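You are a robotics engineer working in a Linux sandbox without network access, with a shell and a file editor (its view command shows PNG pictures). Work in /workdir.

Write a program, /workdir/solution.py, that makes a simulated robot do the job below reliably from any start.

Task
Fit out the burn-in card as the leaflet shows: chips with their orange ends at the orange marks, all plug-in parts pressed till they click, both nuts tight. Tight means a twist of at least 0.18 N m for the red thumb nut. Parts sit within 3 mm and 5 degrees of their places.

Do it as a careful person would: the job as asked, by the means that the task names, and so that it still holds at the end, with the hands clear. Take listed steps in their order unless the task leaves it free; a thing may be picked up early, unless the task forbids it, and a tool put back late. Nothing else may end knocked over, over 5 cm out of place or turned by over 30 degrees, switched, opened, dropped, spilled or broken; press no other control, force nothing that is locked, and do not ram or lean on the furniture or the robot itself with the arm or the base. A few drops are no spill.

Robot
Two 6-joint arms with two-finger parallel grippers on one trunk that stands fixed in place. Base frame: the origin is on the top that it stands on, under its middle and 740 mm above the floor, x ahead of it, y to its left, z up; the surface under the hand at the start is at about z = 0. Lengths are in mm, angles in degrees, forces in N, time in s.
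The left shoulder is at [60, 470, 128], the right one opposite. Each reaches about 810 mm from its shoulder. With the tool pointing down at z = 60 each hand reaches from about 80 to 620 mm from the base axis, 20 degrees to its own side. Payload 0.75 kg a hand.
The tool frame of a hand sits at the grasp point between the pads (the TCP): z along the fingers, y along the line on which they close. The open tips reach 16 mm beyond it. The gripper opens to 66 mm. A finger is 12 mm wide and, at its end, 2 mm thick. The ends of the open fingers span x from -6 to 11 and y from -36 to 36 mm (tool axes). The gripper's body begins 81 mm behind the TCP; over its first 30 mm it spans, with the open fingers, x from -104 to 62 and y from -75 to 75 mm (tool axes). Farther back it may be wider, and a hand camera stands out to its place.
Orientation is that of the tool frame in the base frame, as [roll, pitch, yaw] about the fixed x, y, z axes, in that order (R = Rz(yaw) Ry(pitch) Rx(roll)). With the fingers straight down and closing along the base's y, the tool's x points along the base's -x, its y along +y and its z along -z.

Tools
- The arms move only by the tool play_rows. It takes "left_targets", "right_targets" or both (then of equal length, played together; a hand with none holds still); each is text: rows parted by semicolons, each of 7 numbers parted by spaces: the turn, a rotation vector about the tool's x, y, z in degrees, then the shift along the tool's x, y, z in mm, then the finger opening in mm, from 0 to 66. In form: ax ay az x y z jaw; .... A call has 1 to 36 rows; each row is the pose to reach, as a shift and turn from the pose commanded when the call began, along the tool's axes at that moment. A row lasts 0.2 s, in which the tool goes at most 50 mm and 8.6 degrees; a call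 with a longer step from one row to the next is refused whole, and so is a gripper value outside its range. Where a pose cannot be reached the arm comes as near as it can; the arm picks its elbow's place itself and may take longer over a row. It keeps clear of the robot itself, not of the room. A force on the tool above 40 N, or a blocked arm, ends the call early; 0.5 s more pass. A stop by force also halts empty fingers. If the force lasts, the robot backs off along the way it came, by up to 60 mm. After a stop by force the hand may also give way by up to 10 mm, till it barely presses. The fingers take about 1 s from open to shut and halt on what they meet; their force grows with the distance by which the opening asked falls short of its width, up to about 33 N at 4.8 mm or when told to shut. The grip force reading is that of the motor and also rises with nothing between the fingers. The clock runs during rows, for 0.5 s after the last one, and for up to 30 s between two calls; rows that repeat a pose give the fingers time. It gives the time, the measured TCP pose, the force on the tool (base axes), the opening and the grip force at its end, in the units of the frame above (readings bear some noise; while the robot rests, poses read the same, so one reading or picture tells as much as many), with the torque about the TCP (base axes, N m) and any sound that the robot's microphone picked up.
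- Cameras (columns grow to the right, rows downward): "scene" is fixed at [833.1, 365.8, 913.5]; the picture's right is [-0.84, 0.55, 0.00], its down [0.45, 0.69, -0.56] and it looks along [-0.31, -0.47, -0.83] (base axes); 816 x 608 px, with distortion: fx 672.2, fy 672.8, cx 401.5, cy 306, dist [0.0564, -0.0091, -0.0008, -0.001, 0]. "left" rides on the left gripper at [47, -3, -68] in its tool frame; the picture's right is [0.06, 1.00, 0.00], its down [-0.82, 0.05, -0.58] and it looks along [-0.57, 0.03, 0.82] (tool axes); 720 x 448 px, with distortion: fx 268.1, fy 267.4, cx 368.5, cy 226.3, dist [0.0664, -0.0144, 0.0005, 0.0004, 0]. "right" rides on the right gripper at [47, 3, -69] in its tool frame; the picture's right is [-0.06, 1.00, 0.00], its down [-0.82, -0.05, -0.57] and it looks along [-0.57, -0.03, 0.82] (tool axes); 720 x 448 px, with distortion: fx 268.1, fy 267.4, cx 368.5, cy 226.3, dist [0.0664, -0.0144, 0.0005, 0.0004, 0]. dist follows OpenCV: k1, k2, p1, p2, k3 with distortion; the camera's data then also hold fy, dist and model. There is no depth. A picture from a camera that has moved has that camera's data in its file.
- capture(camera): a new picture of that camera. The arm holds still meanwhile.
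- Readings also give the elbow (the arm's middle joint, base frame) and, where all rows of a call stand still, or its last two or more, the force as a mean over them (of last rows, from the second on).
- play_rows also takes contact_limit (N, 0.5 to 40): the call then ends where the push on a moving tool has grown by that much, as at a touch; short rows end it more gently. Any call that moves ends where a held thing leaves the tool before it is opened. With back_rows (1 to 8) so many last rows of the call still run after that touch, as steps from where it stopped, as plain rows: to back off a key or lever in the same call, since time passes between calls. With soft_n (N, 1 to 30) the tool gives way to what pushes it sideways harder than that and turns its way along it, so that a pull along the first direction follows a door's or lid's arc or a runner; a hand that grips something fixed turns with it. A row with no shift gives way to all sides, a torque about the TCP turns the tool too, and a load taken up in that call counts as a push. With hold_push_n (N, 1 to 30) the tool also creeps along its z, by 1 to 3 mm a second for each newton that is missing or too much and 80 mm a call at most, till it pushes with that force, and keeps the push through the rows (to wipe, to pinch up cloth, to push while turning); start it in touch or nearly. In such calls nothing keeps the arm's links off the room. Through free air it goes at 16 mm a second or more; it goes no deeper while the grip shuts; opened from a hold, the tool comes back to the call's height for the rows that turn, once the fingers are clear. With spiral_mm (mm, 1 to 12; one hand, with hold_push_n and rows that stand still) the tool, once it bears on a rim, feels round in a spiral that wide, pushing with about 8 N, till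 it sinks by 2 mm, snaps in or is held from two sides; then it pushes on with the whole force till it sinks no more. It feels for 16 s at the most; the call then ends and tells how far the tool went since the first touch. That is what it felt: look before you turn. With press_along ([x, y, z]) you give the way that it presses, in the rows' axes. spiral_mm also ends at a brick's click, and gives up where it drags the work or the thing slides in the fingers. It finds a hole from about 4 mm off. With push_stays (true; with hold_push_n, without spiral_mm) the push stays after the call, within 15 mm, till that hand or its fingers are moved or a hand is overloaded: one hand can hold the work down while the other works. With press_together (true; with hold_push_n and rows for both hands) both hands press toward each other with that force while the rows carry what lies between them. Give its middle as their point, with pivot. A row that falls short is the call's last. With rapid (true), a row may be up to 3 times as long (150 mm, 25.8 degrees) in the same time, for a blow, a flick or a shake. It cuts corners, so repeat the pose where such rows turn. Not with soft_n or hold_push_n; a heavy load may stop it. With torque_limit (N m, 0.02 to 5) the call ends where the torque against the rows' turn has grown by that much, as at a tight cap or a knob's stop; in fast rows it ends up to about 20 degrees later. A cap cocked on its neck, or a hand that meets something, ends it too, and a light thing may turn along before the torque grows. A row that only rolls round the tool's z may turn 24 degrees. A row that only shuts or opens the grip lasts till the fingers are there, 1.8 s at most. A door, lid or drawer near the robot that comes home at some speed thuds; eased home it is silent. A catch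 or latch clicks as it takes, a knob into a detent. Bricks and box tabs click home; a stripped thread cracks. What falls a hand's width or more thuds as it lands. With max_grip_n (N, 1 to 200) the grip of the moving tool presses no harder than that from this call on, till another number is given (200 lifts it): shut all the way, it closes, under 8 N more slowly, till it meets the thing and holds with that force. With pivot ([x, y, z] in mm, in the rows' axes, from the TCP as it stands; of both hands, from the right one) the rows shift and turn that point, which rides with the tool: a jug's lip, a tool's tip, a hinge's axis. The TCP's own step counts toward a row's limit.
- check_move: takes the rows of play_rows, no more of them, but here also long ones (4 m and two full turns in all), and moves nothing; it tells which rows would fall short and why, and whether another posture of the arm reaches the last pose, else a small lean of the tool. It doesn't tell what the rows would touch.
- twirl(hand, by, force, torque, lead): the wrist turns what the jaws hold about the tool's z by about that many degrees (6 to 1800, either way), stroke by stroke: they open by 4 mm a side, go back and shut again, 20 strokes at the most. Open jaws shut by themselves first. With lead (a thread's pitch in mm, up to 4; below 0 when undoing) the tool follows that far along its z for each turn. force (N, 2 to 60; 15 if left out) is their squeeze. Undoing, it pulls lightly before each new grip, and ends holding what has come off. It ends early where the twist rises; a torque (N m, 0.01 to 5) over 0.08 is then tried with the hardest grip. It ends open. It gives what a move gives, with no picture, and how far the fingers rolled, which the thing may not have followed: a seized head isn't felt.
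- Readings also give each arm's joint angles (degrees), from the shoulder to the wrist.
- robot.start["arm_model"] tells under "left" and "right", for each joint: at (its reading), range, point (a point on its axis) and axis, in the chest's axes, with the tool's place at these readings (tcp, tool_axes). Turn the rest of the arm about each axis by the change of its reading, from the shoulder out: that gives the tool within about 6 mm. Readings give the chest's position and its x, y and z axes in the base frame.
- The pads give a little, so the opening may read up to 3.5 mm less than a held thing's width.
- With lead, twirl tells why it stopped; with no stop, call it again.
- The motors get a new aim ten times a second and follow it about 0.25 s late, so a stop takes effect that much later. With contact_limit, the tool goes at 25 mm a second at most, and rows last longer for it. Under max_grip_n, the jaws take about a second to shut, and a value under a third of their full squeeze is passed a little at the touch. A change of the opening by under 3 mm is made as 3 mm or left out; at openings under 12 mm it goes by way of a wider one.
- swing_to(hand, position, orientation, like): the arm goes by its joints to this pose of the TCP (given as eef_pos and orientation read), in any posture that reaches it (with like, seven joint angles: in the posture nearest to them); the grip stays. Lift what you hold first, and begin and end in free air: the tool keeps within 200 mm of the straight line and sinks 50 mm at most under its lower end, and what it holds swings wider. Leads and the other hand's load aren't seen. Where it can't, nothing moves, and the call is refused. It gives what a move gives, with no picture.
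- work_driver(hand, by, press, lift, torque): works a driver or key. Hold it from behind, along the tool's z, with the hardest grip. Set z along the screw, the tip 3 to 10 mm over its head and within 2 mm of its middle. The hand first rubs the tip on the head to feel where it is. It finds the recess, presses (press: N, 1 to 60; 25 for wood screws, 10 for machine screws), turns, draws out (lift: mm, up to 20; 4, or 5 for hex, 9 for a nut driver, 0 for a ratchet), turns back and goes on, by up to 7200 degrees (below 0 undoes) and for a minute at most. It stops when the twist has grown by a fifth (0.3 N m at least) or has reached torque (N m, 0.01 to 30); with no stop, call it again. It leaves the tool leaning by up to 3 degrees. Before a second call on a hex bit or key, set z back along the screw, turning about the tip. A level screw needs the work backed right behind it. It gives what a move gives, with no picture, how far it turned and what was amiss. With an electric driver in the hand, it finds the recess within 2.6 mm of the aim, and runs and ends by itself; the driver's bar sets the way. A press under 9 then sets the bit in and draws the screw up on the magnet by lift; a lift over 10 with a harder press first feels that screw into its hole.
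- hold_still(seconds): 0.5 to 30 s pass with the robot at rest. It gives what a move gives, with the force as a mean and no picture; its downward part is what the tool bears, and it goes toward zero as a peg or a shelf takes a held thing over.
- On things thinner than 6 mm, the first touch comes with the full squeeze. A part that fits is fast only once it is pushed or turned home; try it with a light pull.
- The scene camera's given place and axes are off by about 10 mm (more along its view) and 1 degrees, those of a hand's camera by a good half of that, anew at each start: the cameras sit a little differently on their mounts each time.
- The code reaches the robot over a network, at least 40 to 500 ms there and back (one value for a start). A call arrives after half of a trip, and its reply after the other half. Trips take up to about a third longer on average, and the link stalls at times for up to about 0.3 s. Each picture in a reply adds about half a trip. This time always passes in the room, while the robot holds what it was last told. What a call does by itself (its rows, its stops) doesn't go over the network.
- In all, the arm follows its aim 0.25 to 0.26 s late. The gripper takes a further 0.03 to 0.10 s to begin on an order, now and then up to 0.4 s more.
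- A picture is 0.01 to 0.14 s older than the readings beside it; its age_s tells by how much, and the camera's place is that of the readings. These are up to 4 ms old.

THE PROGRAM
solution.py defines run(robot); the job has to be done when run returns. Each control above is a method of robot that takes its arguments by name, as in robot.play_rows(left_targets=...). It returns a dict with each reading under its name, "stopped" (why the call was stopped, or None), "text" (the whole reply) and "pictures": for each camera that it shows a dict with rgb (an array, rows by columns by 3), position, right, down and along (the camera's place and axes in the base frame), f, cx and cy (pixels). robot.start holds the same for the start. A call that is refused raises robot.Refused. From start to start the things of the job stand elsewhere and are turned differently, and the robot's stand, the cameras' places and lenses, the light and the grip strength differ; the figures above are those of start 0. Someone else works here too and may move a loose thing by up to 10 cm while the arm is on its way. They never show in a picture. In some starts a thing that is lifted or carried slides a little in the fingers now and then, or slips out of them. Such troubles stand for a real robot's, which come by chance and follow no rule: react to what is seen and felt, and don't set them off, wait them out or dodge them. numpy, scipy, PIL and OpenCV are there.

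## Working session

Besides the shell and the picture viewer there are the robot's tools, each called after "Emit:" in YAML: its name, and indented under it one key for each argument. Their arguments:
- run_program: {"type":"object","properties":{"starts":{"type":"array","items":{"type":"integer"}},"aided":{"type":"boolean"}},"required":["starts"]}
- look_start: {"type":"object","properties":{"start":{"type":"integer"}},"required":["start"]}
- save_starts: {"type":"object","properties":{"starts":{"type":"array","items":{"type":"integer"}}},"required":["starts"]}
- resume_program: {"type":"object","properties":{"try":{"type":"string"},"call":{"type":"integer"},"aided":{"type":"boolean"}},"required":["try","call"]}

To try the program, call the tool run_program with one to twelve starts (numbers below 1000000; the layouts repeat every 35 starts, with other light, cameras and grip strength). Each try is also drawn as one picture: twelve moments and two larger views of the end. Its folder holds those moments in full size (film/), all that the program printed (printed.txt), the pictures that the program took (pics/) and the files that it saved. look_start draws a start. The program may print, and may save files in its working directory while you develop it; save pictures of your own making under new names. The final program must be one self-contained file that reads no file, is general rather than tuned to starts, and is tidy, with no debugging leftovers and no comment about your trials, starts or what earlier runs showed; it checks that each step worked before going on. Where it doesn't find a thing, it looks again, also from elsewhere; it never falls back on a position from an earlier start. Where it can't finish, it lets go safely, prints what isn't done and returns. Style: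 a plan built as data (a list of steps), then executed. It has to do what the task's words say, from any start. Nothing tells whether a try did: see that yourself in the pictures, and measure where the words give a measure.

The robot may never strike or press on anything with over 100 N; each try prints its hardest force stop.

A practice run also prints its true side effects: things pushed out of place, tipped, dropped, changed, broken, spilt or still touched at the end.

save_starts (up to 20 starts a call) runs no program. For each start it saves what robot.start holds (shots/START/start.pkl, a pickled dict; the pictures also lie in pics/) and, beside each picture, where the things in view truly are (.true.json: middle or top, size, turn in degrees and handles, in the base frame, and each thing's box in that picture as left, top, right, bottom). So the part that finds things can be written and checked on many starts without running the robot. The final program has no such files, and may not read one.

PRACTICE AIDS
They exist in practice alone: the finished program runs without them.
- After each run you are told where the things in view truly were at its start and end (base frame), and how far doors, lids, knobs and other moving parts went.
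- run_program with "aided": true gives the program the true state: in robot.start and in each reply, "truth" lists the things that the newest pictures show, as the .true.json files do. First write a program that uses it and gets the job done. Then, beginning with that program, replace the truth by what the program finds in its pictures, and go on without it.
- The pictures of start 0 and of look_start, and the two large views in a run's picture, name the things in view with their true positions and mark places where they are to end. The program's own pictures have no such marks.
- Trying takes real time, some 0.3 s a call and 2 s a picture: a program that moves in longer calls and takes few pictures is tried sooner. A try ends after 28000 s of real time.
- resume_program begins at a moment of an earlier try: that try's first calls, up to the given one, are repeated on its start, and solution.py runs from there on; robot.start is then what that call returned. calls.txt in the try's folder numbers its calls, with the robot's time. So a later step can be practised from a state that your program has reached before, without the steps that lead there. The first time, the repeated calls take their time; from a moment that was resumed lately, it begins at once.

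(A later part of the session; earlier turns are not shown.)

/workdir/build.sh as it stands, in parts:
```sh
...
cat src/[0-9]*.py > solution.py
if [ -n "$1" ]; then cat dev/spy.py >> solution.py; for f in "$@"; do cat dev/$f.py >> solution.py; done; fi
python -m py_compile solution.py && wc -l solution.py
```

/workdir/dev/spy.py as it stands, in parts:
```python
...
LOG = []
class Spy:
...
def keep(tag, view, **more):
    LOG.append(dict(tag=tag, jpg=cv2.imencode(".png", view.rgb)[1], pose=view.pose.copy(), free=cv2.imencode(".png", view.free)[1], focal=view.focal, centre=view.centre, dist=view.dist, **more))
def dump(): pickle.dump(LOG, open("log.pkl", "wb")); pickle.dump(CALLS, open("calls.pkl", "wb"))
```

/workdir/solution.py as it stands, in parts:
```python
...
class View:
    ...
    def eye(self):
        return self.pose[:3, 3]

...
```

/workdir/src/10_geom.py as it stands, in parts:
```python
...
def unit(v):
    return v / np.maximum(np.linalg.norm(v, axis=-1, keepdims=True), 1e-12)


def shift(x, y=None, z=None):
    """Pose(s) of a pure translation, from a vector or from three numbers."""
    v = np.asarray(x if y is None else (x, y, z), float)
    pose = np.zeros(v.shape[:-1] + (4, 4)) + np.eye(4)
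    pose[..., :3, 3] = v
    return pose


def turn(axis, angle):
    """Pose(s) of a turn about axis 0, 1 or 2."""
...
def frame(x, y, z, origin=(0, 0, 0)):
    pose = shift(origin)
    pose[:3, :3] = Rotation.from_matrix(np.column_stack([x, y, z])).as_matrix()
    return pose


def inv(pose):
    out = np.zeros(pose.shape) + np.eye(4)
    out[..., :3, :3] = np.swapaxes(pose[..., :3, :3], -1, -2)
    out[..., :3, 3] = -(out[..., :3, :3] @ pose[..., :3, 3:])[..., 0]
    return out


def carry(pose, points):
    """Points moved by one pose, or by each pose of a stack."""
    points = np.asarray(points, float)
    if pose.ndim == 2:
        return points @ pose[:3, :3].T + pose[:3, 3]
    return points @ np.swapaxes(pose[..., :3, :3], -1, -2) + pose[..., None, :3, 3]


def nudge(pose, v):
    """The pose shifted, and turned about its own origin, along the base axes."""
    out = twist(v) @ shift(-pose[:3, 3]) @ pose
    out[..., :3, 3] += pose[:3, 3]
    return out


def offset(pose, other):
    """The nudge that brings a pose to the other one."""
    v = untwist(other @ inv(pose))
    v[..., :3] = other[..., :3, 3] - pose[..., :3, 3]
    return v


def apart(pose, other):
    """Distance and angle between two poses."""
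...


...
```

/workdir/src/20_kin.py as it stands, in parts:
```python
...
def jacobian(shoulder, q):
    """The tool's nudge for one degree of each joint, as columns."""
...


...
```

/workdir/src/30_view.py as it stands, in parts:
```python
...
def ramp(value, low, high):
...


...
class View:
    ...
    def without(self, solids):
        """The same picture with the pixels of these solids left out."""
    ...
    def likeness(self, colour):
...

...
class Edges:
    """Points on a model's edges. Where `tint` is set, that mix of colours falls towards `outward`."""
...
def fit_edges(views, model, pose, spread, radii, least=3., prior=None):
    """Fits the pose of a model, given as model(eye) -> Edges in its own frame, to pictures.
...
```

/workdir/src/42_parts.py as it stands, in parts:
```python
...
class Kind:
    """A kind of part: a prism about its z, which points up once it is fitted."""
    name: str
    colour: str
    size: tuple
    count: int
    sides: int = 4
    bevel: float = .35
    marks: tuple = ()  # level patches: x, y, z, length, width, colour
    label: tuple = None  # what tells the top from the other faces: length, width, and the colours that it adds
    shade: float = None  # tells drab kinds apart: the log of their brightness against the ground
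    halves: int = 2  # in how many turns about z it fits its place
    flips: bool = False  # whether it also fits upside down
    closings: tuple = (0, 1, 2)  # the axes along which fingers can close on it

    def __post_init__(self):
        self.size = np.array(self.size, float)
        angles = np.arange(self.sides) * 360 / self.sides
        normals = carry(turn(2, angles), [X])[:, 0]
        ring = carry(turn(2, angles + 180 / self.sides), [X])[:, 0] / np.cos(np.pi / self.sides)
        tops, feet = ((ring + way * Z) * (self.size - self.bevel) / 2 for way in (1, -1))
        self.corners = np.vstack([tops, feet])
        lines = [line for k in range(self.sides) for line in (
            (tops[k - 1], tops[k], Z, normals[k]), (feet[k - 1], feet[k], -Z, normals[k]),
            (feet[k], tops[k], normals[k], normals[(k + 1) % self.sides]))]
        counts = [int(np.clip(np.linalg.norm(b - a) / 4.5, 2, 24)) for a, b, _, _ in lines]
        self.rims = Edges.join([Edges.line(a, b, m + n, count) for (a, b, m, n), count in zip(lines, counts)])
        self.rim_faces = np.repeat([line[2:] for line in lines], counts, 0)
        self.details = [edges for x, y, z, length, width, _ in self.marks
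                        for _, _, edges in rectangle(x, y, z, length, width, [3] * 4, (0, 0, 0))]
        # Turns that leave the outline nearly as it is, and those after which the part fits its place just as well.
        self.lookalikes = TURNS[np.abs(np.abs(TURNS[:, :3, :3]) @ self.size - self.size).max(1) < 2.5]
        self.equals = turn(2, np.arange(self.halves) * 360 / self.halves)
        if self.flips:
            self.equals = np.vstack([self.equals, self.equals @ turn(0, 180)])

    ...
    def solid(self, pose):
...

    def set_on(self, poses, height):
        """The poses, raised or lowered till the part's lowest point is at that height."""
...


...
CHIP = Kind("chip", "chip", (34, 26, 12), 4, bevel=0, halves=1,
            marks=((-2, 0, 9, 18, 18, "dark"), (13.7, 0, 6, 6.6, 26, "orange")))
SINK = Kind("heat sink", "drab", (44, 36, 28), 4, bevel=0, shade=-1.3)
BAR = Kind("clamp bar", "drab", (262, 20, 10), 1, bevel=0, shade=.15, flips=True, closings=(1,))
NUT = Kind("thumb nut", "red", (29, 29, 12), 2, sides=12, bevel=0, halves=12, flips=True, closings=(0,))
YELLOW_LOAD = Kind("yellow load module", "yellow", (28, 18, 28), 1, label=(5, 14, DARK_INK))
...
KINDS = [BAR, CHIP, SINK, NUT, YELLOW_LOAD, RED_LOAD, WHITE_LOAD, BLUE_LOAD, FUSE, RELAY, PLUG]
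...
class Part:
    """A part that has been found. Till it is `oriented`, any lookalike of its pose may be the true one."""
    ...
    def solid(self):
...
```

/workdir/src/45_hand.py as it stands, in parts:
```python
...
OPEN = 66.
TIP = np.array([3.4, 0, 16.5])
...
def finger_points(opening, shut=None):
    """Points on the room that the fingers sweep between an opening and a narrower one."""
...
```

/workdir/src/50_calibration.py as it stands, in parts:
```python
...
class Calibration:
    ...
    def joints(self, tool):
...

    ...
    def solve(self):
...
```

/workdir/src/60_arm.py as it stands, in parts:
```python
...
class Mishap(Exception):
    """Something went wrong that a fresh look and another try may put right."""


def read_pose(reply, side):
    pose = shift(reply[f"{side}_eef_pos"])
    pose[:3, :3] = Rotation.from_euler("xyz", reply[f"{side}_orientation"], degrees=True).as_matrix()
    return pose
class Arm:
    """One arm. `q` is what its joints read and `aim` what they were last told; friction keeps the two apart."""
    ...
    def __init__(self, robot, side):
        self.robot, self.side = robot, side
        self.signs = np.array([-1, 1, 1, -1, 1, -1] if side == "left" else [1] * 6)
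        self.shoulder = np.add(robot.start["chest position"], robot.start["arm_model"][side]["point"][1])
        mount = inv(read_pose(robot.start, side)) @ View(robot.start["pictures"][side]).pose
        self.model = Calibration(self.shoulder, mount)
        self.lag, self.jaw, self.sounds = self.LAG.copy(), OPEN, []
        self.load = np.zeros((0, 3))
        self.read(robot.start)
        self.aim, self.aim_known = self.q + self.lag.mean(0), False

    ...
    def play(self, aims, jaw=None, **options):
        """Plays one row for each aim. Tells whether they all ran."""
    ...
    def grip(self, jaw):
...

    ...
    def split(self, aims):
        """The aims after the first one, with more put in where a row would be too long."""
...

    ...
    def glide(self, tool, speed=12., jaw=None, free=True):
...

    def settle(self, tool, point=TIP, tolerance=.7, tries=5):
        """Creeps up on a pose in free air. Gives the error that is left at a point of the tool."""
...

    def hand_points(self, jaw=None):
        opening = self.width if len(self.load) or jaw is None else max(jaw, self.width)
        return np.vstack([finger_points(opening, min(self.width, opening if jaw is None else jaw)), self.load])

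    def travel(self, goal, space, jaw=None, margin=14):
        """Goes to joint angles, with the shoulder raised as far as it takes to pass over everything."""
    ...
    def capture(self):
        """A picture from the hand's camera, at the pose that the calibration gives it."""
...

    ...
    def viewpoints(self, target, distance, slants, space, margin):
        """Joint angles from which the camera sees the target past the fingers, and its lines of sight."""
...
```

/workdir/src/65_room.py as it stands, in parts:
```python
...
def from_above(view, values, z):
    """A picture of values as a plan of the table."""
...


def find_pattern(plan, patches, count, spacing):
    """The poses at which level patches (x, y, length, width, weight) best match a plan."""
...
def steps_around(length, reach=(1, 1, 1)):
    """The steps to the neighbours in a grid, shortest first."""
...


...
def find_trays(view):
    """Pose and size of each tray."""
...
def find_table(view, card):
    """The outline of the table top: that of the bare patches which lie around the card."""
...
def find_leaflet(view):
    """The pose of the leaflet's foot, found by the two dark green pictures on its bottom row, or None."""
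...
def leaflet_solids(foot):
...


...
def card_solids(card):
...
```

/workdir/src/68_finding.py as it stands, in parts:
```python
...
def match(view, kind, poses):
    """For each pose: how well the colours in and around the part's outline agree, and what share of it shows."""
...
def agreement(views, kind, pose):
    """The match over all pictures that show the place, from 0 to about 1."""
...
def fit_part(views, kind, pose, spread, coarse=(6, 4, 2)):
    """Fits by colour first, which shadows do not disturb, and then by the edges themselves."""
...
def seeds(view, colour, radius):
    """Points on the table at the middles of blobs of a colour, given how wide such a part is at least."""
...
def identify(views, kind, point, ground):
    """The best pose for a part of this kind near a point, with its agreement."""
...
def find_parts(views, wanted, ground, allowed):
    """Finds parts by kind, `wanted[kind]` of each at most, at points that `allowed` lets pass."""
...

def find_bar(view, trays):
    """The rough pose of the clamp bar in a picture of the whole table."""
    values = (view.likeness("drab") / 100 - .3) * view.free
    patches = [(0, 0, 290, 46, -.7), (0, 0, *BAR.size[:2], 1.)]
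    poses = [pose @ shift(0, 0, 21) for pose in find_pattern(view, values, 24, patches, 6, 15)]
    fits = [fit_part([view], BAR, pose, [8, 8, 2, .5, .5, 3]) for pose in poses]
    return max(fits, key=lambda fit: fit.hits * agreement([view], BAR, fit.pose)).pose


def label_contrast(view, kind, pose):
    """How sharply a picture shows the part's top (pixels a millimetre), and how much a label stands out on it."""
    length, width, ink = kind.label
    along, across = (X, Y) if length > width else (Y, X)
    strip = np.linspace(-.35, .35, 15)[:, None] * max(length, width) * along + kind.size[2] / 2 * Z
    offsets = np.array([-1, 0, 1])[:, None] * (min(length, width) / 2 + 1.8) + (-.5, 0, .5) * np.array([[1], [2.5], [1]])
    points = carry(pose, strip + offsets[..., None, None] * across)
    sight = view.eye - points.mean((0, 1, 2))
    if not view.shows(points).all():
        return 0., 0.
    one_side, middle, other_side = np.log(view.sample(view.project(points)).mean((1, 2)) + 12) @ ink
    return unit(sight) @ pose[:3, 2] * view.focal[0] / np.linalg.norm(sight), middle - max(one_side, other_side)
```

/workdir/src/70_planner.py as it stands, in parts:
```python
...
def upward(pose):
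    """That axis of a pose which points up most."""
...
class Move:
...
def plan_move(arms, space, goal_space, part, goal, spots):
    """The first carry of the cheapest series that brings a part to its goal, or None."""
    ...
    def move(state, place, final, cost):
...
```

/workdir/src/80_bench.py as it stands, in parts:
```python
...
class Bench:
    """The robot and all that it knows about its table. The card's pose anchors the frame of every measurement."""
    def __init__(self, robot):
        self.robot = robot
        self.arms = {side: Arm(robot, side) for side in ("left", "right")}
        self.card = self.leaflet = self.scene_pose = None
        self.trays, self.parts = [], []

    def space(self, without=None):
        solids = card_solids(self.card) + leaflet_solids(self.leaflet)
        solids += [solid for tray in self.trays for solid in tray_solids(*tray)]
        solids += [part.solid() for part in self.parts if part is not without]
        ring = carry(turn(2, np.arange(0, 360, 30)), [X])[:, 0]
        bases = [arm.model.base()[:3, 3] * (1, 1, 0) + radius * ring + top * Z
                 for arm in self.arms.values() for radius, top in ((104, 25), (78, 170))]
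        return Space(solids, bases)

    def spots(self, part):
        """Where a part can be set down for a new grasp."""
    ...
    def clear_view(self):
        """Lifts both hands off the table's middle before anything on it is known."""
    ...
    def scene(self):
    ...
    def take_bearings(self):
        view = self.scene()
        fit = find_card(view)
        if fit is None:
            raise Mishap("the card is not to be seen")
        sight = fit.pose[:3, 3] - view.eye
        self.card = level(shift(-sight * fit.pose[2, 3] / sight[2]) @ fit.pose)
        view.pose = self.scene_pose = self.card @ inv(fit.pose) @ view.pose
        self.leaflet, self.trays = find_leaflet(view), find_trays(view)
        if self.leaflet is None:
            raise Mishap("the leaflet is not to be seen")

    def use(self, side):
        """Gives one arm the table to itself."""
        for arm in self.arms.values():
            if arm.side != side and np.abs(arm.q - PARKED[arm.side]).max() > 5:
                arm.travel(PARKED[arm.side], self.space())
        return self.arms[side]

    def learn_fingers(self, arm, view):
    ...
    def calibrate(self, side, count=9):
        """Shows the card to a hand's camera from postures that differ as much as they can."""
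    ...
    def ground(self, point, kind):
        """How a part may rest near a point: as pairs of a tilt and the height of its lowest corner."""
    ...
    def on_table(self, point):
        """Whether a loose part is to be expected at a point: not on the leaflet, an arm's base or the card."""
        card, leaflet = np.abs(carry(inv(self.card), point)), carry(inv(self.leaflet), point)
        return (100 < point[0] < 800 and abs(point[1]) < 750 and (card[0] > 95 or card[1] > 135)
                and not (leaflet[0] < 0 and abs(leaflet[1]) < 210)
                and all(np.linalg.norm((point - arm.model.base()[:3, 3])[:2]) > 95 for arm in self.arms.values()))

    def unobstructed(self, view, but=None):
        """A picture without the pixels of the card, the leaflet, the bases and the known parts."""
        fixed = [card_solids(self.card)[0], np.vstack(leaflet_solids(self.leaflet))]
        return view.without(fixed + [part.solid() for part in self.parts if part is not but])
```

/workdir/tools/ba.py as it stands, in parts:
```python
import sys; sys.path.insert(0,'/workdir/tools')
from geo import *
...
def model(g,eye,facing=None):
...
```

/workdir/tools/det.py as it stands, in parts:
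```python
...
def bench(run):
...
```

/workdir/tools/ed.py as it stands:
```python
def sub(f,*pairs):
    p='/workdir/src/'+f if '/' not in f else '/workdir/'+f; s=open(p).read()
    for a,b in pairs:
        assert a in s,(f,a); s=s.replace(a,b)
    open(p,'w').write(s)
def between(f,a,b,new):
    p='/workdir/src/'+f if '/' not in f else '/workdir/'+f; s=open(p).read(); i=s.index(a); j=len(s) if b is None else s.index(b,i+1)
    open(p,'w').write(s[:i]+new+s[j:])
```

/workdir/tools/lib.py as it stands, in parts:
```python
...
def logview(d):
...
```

View /workdir/view/a.png

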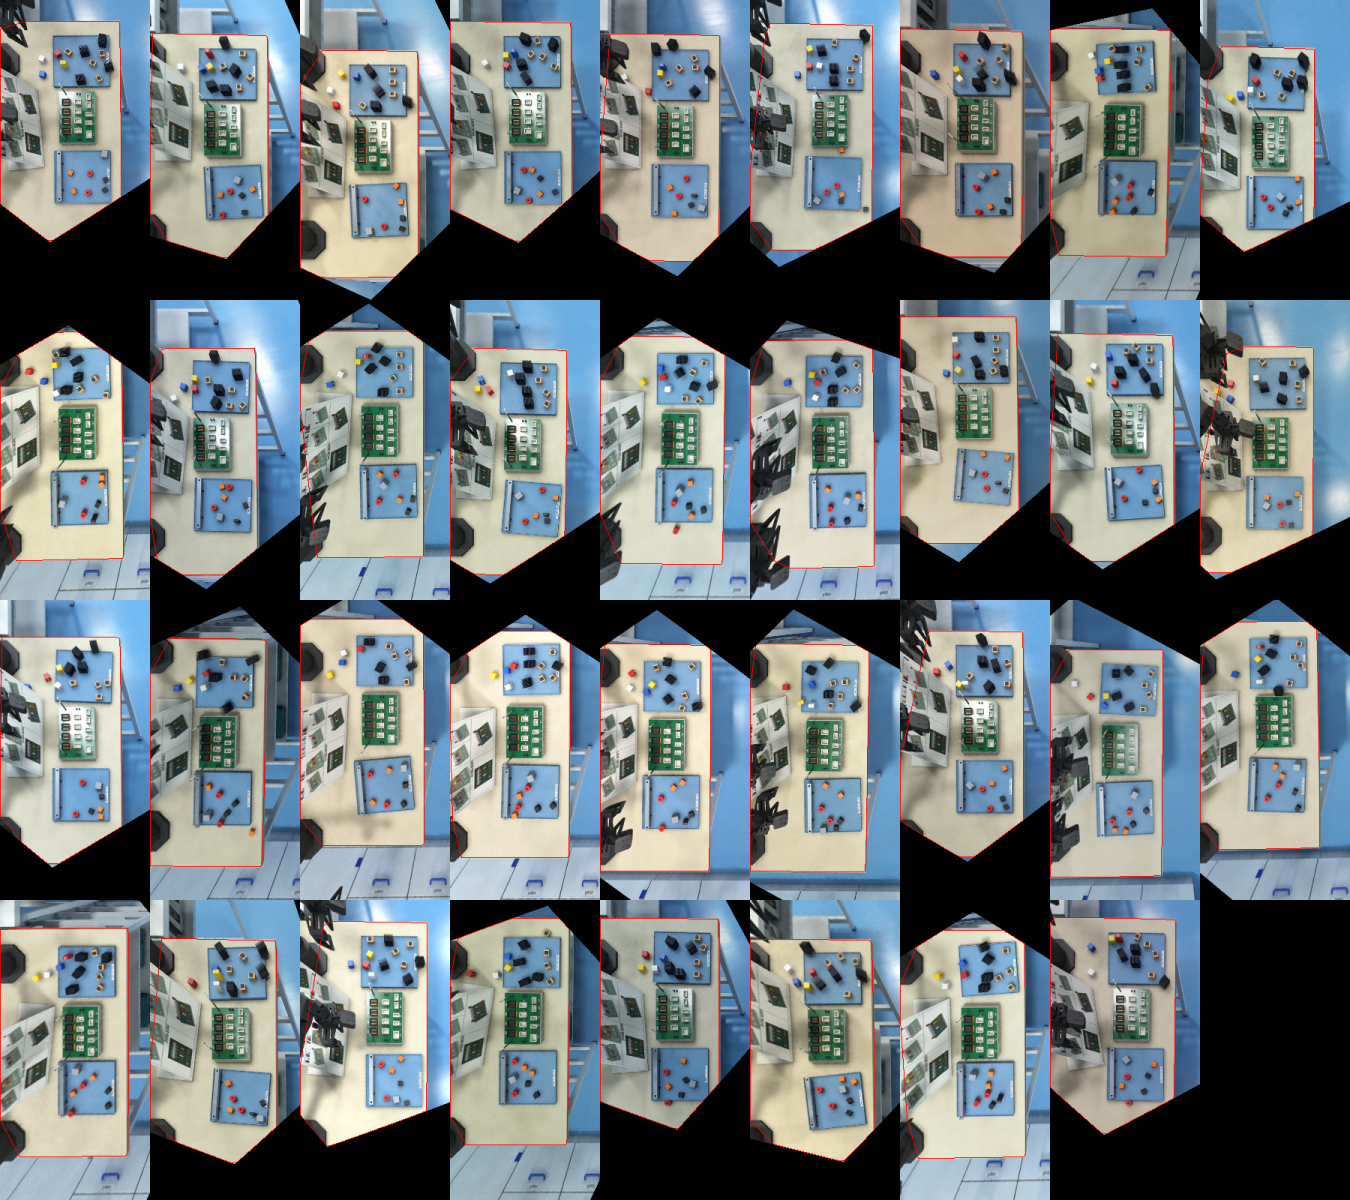

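```bash
cd /workdir && python - <<'EOF'
import sys; sys.path.insert(0,'/workdir/tools')
from ed import *
between('68_finding.py','def find_bar(','def label_contrast(','''def find_bar(views, allowed):
    """The best pose for the clamp bar, with its agreement."""
    shown = sum(from_above(view, view.free, 24) for view in views)
    drab = sum(from_above(view, view.likeness("drab") / 100 * view.free, 24) for view in views) / shown.clip(1e-3)
    plan = np.where(shown > .5, drab - .3, 0).astype(np.float32)
    options = [(0., None)]
    for rough in find_pattern(plan, [(0, 0, 290, 46, -.7), (0, 0, *BAR.size[:2], 1.)], 5, 15):
        if allowed(rough[:3, 3]):
            fit = fit_part(views, BAR, rough @ shift(0, 0, 21), [8, 8, 4, 1, 1, 3], (10, 6, 4, 2))
            options.append((agreement(views, BAR, fit.pose) * (.6 + .4 * min(1, fit.share / .7)), fit.pose))
    return max(options, key=lambda option: option[0])


''')
sub('42_parts.py',('''    label: tuple = None''','''    holes: tuple = ()  # through holes along z: x, diameter
    label: tuple = None'''),
('''        # Turns that leave''','''        ring = carry(turn(2, np.arange(0, 360, 30)), [X])[:, 0]
        self.details += [Edges((x, 0, self.size[2] / 2) + diameter / 2 * ring, np.cross(Z, ring), ring, 0 * ring)
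                         for x, diameter in self.holes]
        # Turns that leave'''),
('shade=.15, flips','holes=((-118, 10), (118, 10)), shade=.15, flips'),('bevel=0, halves=12','bevel=0, holes=((0, 8.5),), halves=12'))
sub('60_arm.py',('''        self.load = np.zeros((0, 3))
''','''        self.part = self.hold = None  # what the hand holds, and its pose in the tool's frame
'''),
('''        opening = self.width if len(self.load) or jaw is None else max(jaw, self.width)
        return np.vstack([finger_points(opening, min(self.width, opening if jaw is None else jaw)), self.load])
''','''        if self.part:
            return np.vstack([finger_points(self.width), carry(self.hold, self.part.kind.rims.points)])
        jaw = self.width if jaw is None else jaw
        return finger_points(max(jaw, self.width), min(jaw, self.width))
'''),
('''    def hand_points(''','''    def press(self, tool, force, point):
        """Pushes a point of the tool down with about that force, on the vertical through a pose."""
        q = self.model.joints(shift(0, 0, (carry(self.tool, point) - carry(tool, point))[2]) @ tool)
        slopes, push = jacobian(self.shoulder, q), -force * Z
        torques = np.degrees(slopes[:3].T @ push) + slopes[3:].T @ np.cross(tool[:3, :3] @ point, push)
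        aim = q + np.where(np.linalg.solve(slopes, -np.eye(6)[2]) > 0, self.lag[1], self.lag[0])
        aim += np.degrees(torques / 1000 / self.STIFFNESS)
        return self.play([*self.split(np.linspace(self.aim, aim, 4)), aim])

    def relax(self):
        """Takes the push off the tool and leaves it where it is."""
        self.play(self.split(np.linspace(self.aim, self.q + self.lag.mean(0), 4)))

    def hand_points('''))
sub('80_bench.py',('self.card = self.leaflet = self.scene_pose = None','self.card = self.leaflet = self.table = self.scene_pose = self.active = None'),
('self.leaflet, self.trays = find_leaflet(view), find_trays(view)','self.leaflet, self.trays, self.table = find_leaflet(view), find_trays(view), find_table(view, self.card)'),
('''        return self.arms[side]
''','''        self.active = self.arms[side]
        return self.active
'''),
('(100 < point[0] < 800 and abs(point[1]) < 750 and','(cv2.pointPolygonTest(self.table, tuple(point[:2]), True) > -5 and'))
between('80_bench.py','    def unobstructed(',None,'''    def unobstructed(self, view, part=None):
        """A picture without the card, the leaflet and the known parts; or without those that may hide or mimic one part."""
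        solids = [card_solids(self.card)[0], np.vstack(leaflet_solids(self.leaflet))]
        if part is None:
            return view.without(solids + [other.solid() for other in self.parts])
        solids = solids[not self.on_table(part.pose[:3, 3]):]
        distance = np.linalg.norm(part.pose[:3, 3] - view.eye)
        return view.without(solids + [other.solid() for other in self.parts if other is not part and (
            other.kind.colour == part.kind.colour or np.linalg.norm(other.pose[:3, 3] - view.eye) < distance)])

    def missing(self):
        """How many parts of each kind are neither in sight nor in a hand."""
        known = [part.kind for part in self.parts] + [arm.part.kind for arm in self.arms.values() if arm.part]
        return {kind: kind.count - known.count(kind) for kind in KINDS if known.count(kind) < kind.count}

    def at_rest(self, kind, pose):
        """A measured pose, set level on the table or a tray if it nearly is so."""
        up, floor = upward(pose), self.ground(pose[:3, 3], kind)[0][1]
        if not (kind.label or kind.marks) and pose[2, 2] < -.5:
            pose = pose @ turn(0, 180)
        lowest = kind.solid(pose)[:, 2].min()
        if up[2] < np.cos(np.radians(4)) or kind is BAR:
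            return shift(0, 0, max(0, -lowest)) @ pose
        pose = nudge(pose, [0, 0, 0, *np.degrees(np.cross(up, Z))])
        return kind.set_on(pose, floor) if lowest < floor + 2.5 else pose
''')
EOF
cat > src/82_looking.py <<'EOF'


# ---------------------------------------------------------------- looking for parts

LABEL_CONTRAST = .07
SHARP = .7  # pixels a millimetre that it takes to tell a plain face from a labelled one


def look_at(bench, target, distance, rate):
    """Takes a picture of a point, along the line of sight that `rate` likes best among the free ones."""
    space, options = bench.space(), []
    for arm, farther in itertools.product(bench.arms.values(), (0, 50, 120)):
        q, sights = arm.viewpoints(target, distance + farther, (0, 15, 30, 45, 55), space, 16)
        if len(q):
            hidden = space.above(target - sights[:, None] * np.arange(35, distance, 8)[:, None], 0) < 0
            scores = rate(sights) - hidden - np.abs(q - arm.q).max(1) / 700 - farther / 200 - .2 * (arm is not bench.active)
            options.append((scores.max(), arm, q[scores.argmax()]))
    if not options:
        raise Mishap("no hand can bring its camera there")
    _, arm, q = max(options, key=lambda option: option[0])
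    bench.use(arm.side).travel(q, space, OPEN)
    return arm.capture()


def recognise(bench, views):
    """Adds the missing parts that the pictures show."""
    if BAR in bench.missing():
        score, pose = find_bar([bench.unobstructed(view) for view in views], bench.on_table)
        bench.parts += [Part(BAR, pose)] if score > .5 else []
    wanted = {kind: count for kind, count in bench.missing().items() if kind is not BAR}
    bench.parts += find_parts([bench.unobstructed(view) for view in views], wanted, bench.ground, bench.on_table)


def survey(bench):
    """Looks over both trays, quarter by quarter."""
    for tray, _ in sorted(bench.trays, key=lambda tray: apart(tray[0], bench.active.tool)[0]):
        for x, y in ((-70, -70), (80, -70), (80, 70), (-70, 70)):
            towards = unit(-tray[:3, :2] @ (x, y) / 250 - Z)
            yield look_at(bench, carry(tray, (x, y, 10)), 250, lambda sights: 3 * sights @ towards)


def strange_spots(bench):
    """Points at which the scene camera sees the colour of a missing part, likeliest first."""
    bench.use(None)
    view = bench.unobstructed(bench.scene())
    colours = dict.fromkeys("orange" if kind is CHIP else kind.colour for kind in bench.missing())
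    found = [[point for point in seeds(view, colour, 1.5 if colour == "orange" else 4) if bench.on_table(point)]
             for colour in colours]
    return [point for rank in itertools.zip_longest(*found) for point in rank if point is not None]


def search(bench, near=None):
    """Looks about till no part is missing: near a point if one is given, else on the trays, then wherever else."""
    views, looked = [], []
    if near is None:
        views = list(survey(bench))
        recognise(bench, views)
    for targets in (lambda: [] if near is None else [near], lambda: strange_spots(bench)[:8]):
        for target in targets() if bench.missing() else []:
            if bench.missing() and all(np.linalg.norm(target - old) > 50 for old in looked):
                looked.append(target)
                views = views[-8:] + [look_at(bench, target, 210, lambda sights: -2 * sights[:, 2])]
                recognise(bench, views[-1:])


def measure(bench, part, view, spread=(3, 3, 2, .5, .5, 4)):
    """The pose of a known part by one picture, or None where it is not there."""
    views = [bench.unobstructed(view, part)]
    fit = fit_part(views, part.kind, part.pose, spread, (8, 5, 3, 2))
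    return fit.pose if fit.share > .45 and agreement(views, part.kind, fit.pose) > .42 else None


def check_neighbours(bench, view, part):
    """Measures the other loose parts that a picture shows well. Forgets those that are gone, and gives their places."""
    gone = []
    for other in [other for other in bench.parts if other is not part and not other.fitted]:
        shown = match(bench.unobstructed(view, other), other.kind, other.pose[None])[1][0]
        if shown > .8 and other.kind is not BAR and np.linalg.norm(other.pose[:3, 3] - view.eye) < 230:
            if measure(bench, other, view) is None:
                bench.parts.remove(other)
                gone.append(other.pose[:3, 3])
    return gone


def inspect(bench, part):
    """Looks at a part from close by, and from more sides till it is clear which face is its top."""
    kind, views = part.kind, []
    tops = np.array(list({tuple(np.round(way[:3, 2])): way for way in kind.lookalikes}.values()))
    sharpness, contrast = np.zeros((2, len(tops)))
    for _ in range(6):
        normals = (part.pose @ tops)[:, :3, 2]
        unseen = normals[(sharpness < SHARP) & (normals[:, 2] > -.7) & bool(kind.label) & (not part.oriented)]
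        steep = .3 if views and len(unseen) else 2.

        def rate(sights):
            novelty = min((1 - ramp(sights @ old.pose[:3, :3] @ inv(old.pose)[:3, :3] @ unit(part.pose[:3, 3] - old.eye), .9, 1)
                           for old in views[-1:]), default=0)
            return ramp(-sights @ unseen.T, .25, .65).sum(1) - steep * sights[:, 2] + novelty

        views.append(look_at(bench, part.pose[:3, 3], 230 if kind is BAR else 135, rate))
        gone = check_neighbours(bench, views[-1], part)
        bare = [bench.unobstructed(view, part) for view in views]
        if len(views) == 1 and not part.oriented and kind is not BAR:
            score, pose = identify(bare, kind, part.pose[:3, 3], bench.ground)
            part.pose = pose if score > agreement(bare, kind, fit_part(bare, kind, part.pose, [4, 4, 2, 3, 3, 6]).pose) + .05 else part.pose
        part.pose = fit_part(bare, kind, part.pose, [4, 4, 2, 3, 3, 6], (8, 5, 3, 2)).pose
        seen = measure(bench, part, views[-1])
        if seen is None:
            bench.parts.remove(part)
            gone.append(part.pose[:3, 3])
        if gone:
            raise Mishap("a part is not where it was", gone[-1])
        if kind.label and not part.oriented:
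            for k, top in enumerate(tops):
                sharp, stands_out = label_contrast(bare[-1], kind, seen @ top)
                sharpness[k], contrast[k] = (sharp, stands_out) if sharp > sharpness[k] else (sharpness[k], contrast[k])
            clear, hidden = sharpness >= SHARP, normals[:, 2] < -.7
            labelled = clear & (contrast > LABEL_CONTRAST)
            LOG.append(dict(tag="label", kind=kind.name, sharpness=sharpness.copy(), contrast=contrast.copy()))
            if labelled.any():
                part.pose = part.pose @ tops[np.argmax(contrast * labelled)]
            elif hidden.any() and (clear | hidden).all():
                part.pose = part.pose @ tops[hidden.argmax()]
            else:
                continue
            part.pose = fit_part(bare, kind, part.pose, [2, 2, 2, 2, 2, 2], (3, 2)).pose
        elif len(views) == 1 and upward(part.pose)[2] < np.cos(np.radians(4)):
            continue
        part.pose, part.oriented = bench.at_rest(kind, part.pose), True
        return
    raise Mishap(f"the top of the {kind.name} is not to be made out")
EOF
cat > src/85_handling.py <<'EOF'


# ---------------------------------------------------------------- picking up and setting down


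def centred(hold, grasp):
    """A part's pose in the hand once the pads have squared and centred it, given the grasp that was meant."""
    slide = offset(inv(grasp), hold)
    return nudge(inv(grasp), slide * (1, 0, 1, 0, 1, 0))


def pick(bench, part, move):
    """Takes a part, aiming by a last look at it."""
    arm, up = bench.use(move.arm.side), upward(part.pose)
    arm.travel(arm.model.joints(shift(HOVER * up) @ part.pose @ move.grasp), bench.space(), OPEN)
    view = arm.capture()
    gone, seen = check_neighbours(bench, view, part), measure(bench, part, view)
    if seen is None:
        bench.parts.remove(part)
    if seen is None or gone:
        raise Mishap("a part is not where it was", part.pose[:3, 3] if seen is None else gone[0])
    tool = seen @ move.grasp
    depth = (part.kind.solid(seen) @ up).max() - (carry(tool, finger_points(0)) @ up).min()
    above = shift(min(depth + 3, HOVER) * up) @ tool
    arm.glide(above, jaw=move.width + GAPE)
    arm.settle(above, tolerance=1.2, tries=3)
    arm.glide(tool, 8, free=False)
    if (carry(arm.tool, TIP) - carry(tool, TIP)) @ up > 4:
        raise Mishap(f"the fingers met something beside the {part.kind.name}")
    arm.settle(tool, tolerance=1., tries=2)
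    arm.grip(0)
    if not -5 < arm.width - move.width < 2.5:
        arm.grip(max(arm.width, move.width) + GAPE)
        part.oriented = False
        raise Mishap(f"the fingers did not close on the {part.kind.name} as they should")
    arm.part, arm.hold, arm.held_width = part, centred(inv(arm.tool) @ seen, move.grasp), move.width
    bench.parts.remove(part)
    arm.glide(shift(HOVER * up) @ tool)


def sight_hold(bench, arm, view):
    """Measures how the part sits between the fingers now."""
    kind, tool = arm.part.kind, arm.tool
    if arm.width < arm.held_width - 6:
        raise Mishap(f"the {kind.name} has slipped out of the fingers")
    views = [view.without([part.solid() for part in bench.parts if part.kind.colour == kind.colour and part.kind.shade == kind.shade])]
    slides = [(x, 0, z, 0, angle, 0) for x, z, angle in steps_around(1, (3, 3, 4)) * (3, 3, 2 if kind is BAR else 7)]
    poses = tool @ nudge(arm.hold, np.array(slides))
    axes = np.kron(np.eye(2), tool[:3, :3])
    spread = axes @ np.diag([2, .4, 2, .5, 3, .5]) ** 2 @ axes.T
    fits = [fit_part(views, kind, start, spread, (8, 5, 3, 2)) for start in (poses[0], poses[match(views[0], kind, poses)[0].argmax()])]
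    fit = fits[fits[1].hits > 1.15 * fits[0].hits + 2]
    LOG.append(dict(tag="hold", kind=kind.name, was=arm.hold, hold=inv(tool) @ fit.pose, tool=tool, hits=[(f.hits, f.seen) for f in fits]))
    if fit.share > .4:
        arm.hold = inv(tool) @ fit.pose


def sight_card(bench, arm, view):
    """Where the card stands by a picture from close by, in the arm's own reckoning."""
    solids = [part.solid() for part in bench.parts] + ([arm.part.kind.solid(arm.tool @ arm.hold)] if arm.part else [])
    fit = fit_edges([view.without(solids)], card_edges, bench.card, [2, 2, 2, .3, .3, .4], (7, 5, 3, 2, 2))
    LOG.append(dict(tag="cardfit", pose=fit.pose, hits=fit.hits, seen=fit.seen))
    return fit.pose if fit.share > .4 and fit.hits > 15 else bench.card


def foot_of(arm):
    """The middle of the held part's lower face, in the tool's frame."""
    pose = arm.tool @ arm.hold
    return carry(inv(arm.tool), pose[:3, 3] - Z * (pose[2, 3] - arm.part.kind.solid(pose)[:, 2].min()))


def bring(bench, arm, place, height):
    """Carries the held part to some height over a place, and looks at it there."""
    arm.travel(arm.model.joints(shift(0, 0, height) @ place @ inv(arm.hold)), bench.space())
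    view = arm.capture()
    sight_hold(bench, arm, view)
    return view


def let_go(bench, arm, pose):
    """Opens the fingers and lifts the hand off the part, which is left at that pose."""
    part = arm.part
    arm.relax()
    arm.grip(arm.held_width + GAPE - 2)
    arm.part, part.pose = None, pose
    bench.parts.append(part)
    arm.glide(shift(0, 0, HOVER - 5) @ arm.tool, 8)
    return part


def set_down(bench, arm, place):
    """Stands the held part on the table or a tray, for a new grasp."""
    bring(bench, arm, place, HOVER)
    tool = place @ inv(arm.hold)
    arm.glide(shift(0, 0, 7) @ tool)
    arm.settle(shift(0, 0, 7) @ tool, foot_of(arm), 2., 2)
    arm.glide(shift(0, 0, -4) @ tool, 4, free=False)
    LOG.append(dict(tag="down", error=offset(tool, arm.tool)))
    return let_go(bench, arm, place)


def line_up(bench, arm, seat, gap):
    """Holds the part just over its seat on the card. Gives the tool's pose for the seat itself."""
    view = bring(bench, arm, bench.card @ seat, gap + 22)
    for _ in range(4):
        tool = sight_card(bench, arm, view) @ seat @ inv(arm.hold)
        goal, foot = shift(0, 0, gap) @ tool, foot_of(arm)
        error = carry(goal, foot) - carry(arm.tool, foot)
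        print("   line up", error, offset(arm.tool, goal)[3:])
        if np.linalg.norm(error[:2]) < .9 and abs(error[2]) < 2.5 and apart(goal, arm.tool)[1] < 1.2:
            break
        if np.linalg.norm(error) > 3:
            arm.glide(goal, 8)
        arm.settle(goal, foot, .6)
        view = arm.capture()
        sight_hold(bench, arm, view)
    return tool
EOF
python - <<'EOF'
import sys; sys.path.insert(0,'/workdir/tools')
from ed import *
sub('60_arm.py',('''may put right."""
''','''may put right."""

    def __init__(self, reason, place=None):
        super().__init__(reason)
        self.place = place  # where a part has gone missing
'''),('self.part = self.hold = None  # what the hand holds, and its pose in the tool\'s frame','self.part = self.hold = self.held_width = None  # what the hand holds, its pose in the tool\'s frame, and its width'))
sub('80_bench.py',('self.active = self.arms[side]','self.active = self.arms.get(side)'),('"""Gives one arm the table to itself."""','"""Gives one arm the table to itself, or parks both."""'))
sub('82_looking.py',('''            novelty = min((1 - ramp(sights @ old.pose[:3, :3] @ inv(old.pose)[:3, :3] @ unit(part.pose[:3, 3] - old.eye), .9, 1)
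                           for old in views[-1:]), default=0)
            return ramp(-sights @ unseen.T, .25, .65).sum(1) - steep * sights[:, 2] + novelty
''','''            stale = sum(ramp(sights @ unit(part.pose[:3, 3] - old.eye), .8, 1) for old in views)
            return ramp(-sights @ unseen.T, .25, .65).sum(1) - steep * sights[:, 2] - stale
'''),('''key=lambda tray: apart(tray[0], bench.active.tool)[0]):''','''key=lambda tray: tray[0][1, 3]):'''))
sub('dev/spy.py',('''def dump():''','''_cap = Arm.capture
def spy_cap(self):
    v = _cap(self)
    keep("view", v, side=self.side, n=self.robot.n, q=self.q.copy(), tool=self.tool, opening=v.opening, who=traceback.extract_stack()[-2].name, who2=traceback.extract_stack()[-3].name,
         parts=[(p.kind.name, p.pose.copy(), p.fitted) for p in BENCH[0].parts], held=self.part and (self.part.kind.name, self.hold), truth=self.robot.truth)
    return v
Arm.capture = spy_cap
BENCH = []
_init = Bench.__init__
def spy_init(self, robot): _init(self, robot); BENCH.append(self)
Bench.__init__ = spy_init
_bear = Bench.take_bearings
def spy_bear(b):
    _bear(b); LOG.append(dict(tag="room", card=b.card, leaflet=b.leaflet, trays=b.trays, table=b.table, scene=b.scene_pose, truth=b.robot.truth))
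Bench.take_bearings = spy_bear
def dump():'''),('jpg=cv2.imencode(".png", view.rgb)[1]','jpg=cv2.imencode(".jpg", view.rgb, [cv2.IMWRITE_JPEG_QUALITY, 98, cv2.IMWRITE_JPEG_SAMPLING_FACTOR, cv2.IMWRITE_JPEG_SAMPLING_FACTOR_444])[1]'))
EOF
cat > dev/e1.py <<'EOF'
def run(robot):
    import os; robot = Spy(robot); t0 = time.time(); print(os.cpu_count(), os.getpid(), os.uname().nodename)
    try:
        b = Bench(robot); b.clear_view(); b.take_bearings()
        b.calibrate("left"); b.calibrate("right"); search(b); print("missing", [k.name for k in b.missing()], robot.t)
        for kind, name, seat_ in [GOALS[k] for k in (1, 5, 11, 12, 15)]:
            for attempt in range(4):
                try:
                    part = [p for p in b.parts if p.kind is kind and not p.fitted][0]
                    inspect(b, part); sp = b.space(part)
                    m = plan_move(list(b.arms.values()), sp, sp, part, b.card @ seat_, b.spots(part))
                    ln = lambda T: np.degrees(np.arccos(np.clip(-T[2, 2], -1, 1)))
                    print(kind.name, name, part.pose[:3, 3], part.pose[:3, 2], m.arm.side, m.width, "%.0f>%.0f c%.1f" % (ln(part.pose @ m.grasp), ln(m.place @ m.grasp), m.cost), m.final, robot.t, robot.n)
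                    pick(b, part, m); arm = m.arm; print("   width", arm.width)
                    if not m.final: set_down(b, arm, m.place); continue
                    s = inv(b.card) @ m.place
                    tool = line_up(b, arm, s, {CHIP: 8.5, SINK: 4}.get(kind, 11.5)); foot = foot_of(arm)
                    arm.glide(tool, 3, free=False); print("   down", carry(arm.tool, foot) - carry(tool, foot), arm.force)
                    for F in (3, 6, 10) + (15, 20, 25) * (kind not in (CHIP, SINK)):
                        ok = arm.press(tool, F, foot); print("   F", F, carry(arm.tool, foot) - carry(tool, foot), arm.force)
                        if not ok or "click" in arm.text: break
                    v = arm.capture(); sight_hold(b, arm, v); c = sight_card(b, arm, v); print("   seen", offset(c @ s, arm.tool @ arm.hold))
                    let_go(b, arm, m.place); part.fitted = True
                    v = arm.capture(); p = measure(b, part, v, (2, 2, 4, 3, 3, 3)); c = sight_card(b, arm, v); print("   after", p is not None and offset(c @ s, p))
                    break
                except Mishap as e:
                    print("MISHAP", e, robot.n)
                    if b.active.part: raise
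                    b.active.glide(shift(0, 0, 30) @ b.active.tool); search(b, e.place) if b.missing() else 0
        b.use(None)
    except Exception:
        traceback.print_exc(file=__import__("sys").stdout)
    print("calls", robot.n, "sim", robot.t, "real", time.time() - t0, "cpu", time.process_time()); dump()
EOF
cat > tools/rec.py <<'EOF'
from det import *
for run in sys.argv[1:]:
    b,L,n=bench(run); V=[logview(d) for d in L if d['tag']=='survey']; b.table=find_table(logview(L[0]),b.card); t=time.time()
    recognise(b,V); tr=L[0]['truth']; c=tr[0]['centre']; W=shift(c[0],c[1],0)@inv(b.card)
    print(run,[k.name for k in b.missing()],time.time()-t,[(W@p.pose)[:3,3] for p in b.parts if p.kind is BAR],[t['centre'] for t in tr if 'bar' in t['name']])
EOF
cd tools && python rec.py 008_start0 009_start19 009_start4 009_start9; cd .. && ./build.sh e1; hostname
```

```text
008_start0 [] 10.915432691574097 [array([380.44, 139.79,  18.43])] [[380.0, 140.0, 21.0]]
009_start19 [] 15.0752694606781 [array([329.84, 317.13,  28.98])] [[330.0, 290.0, 21.0]]
009_start4 ['heat sink'] 13.375359535217285 [array([380.06, 239.61,  27.28])] [[380.0, 240.0, 21.0]]
009_start9 [] 13.652838468551636 [array([361.05, 229.39,  19.55])] [[360.0, 230.0, 21.0]]
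1809 solution.pybash: hostname: command not found
```

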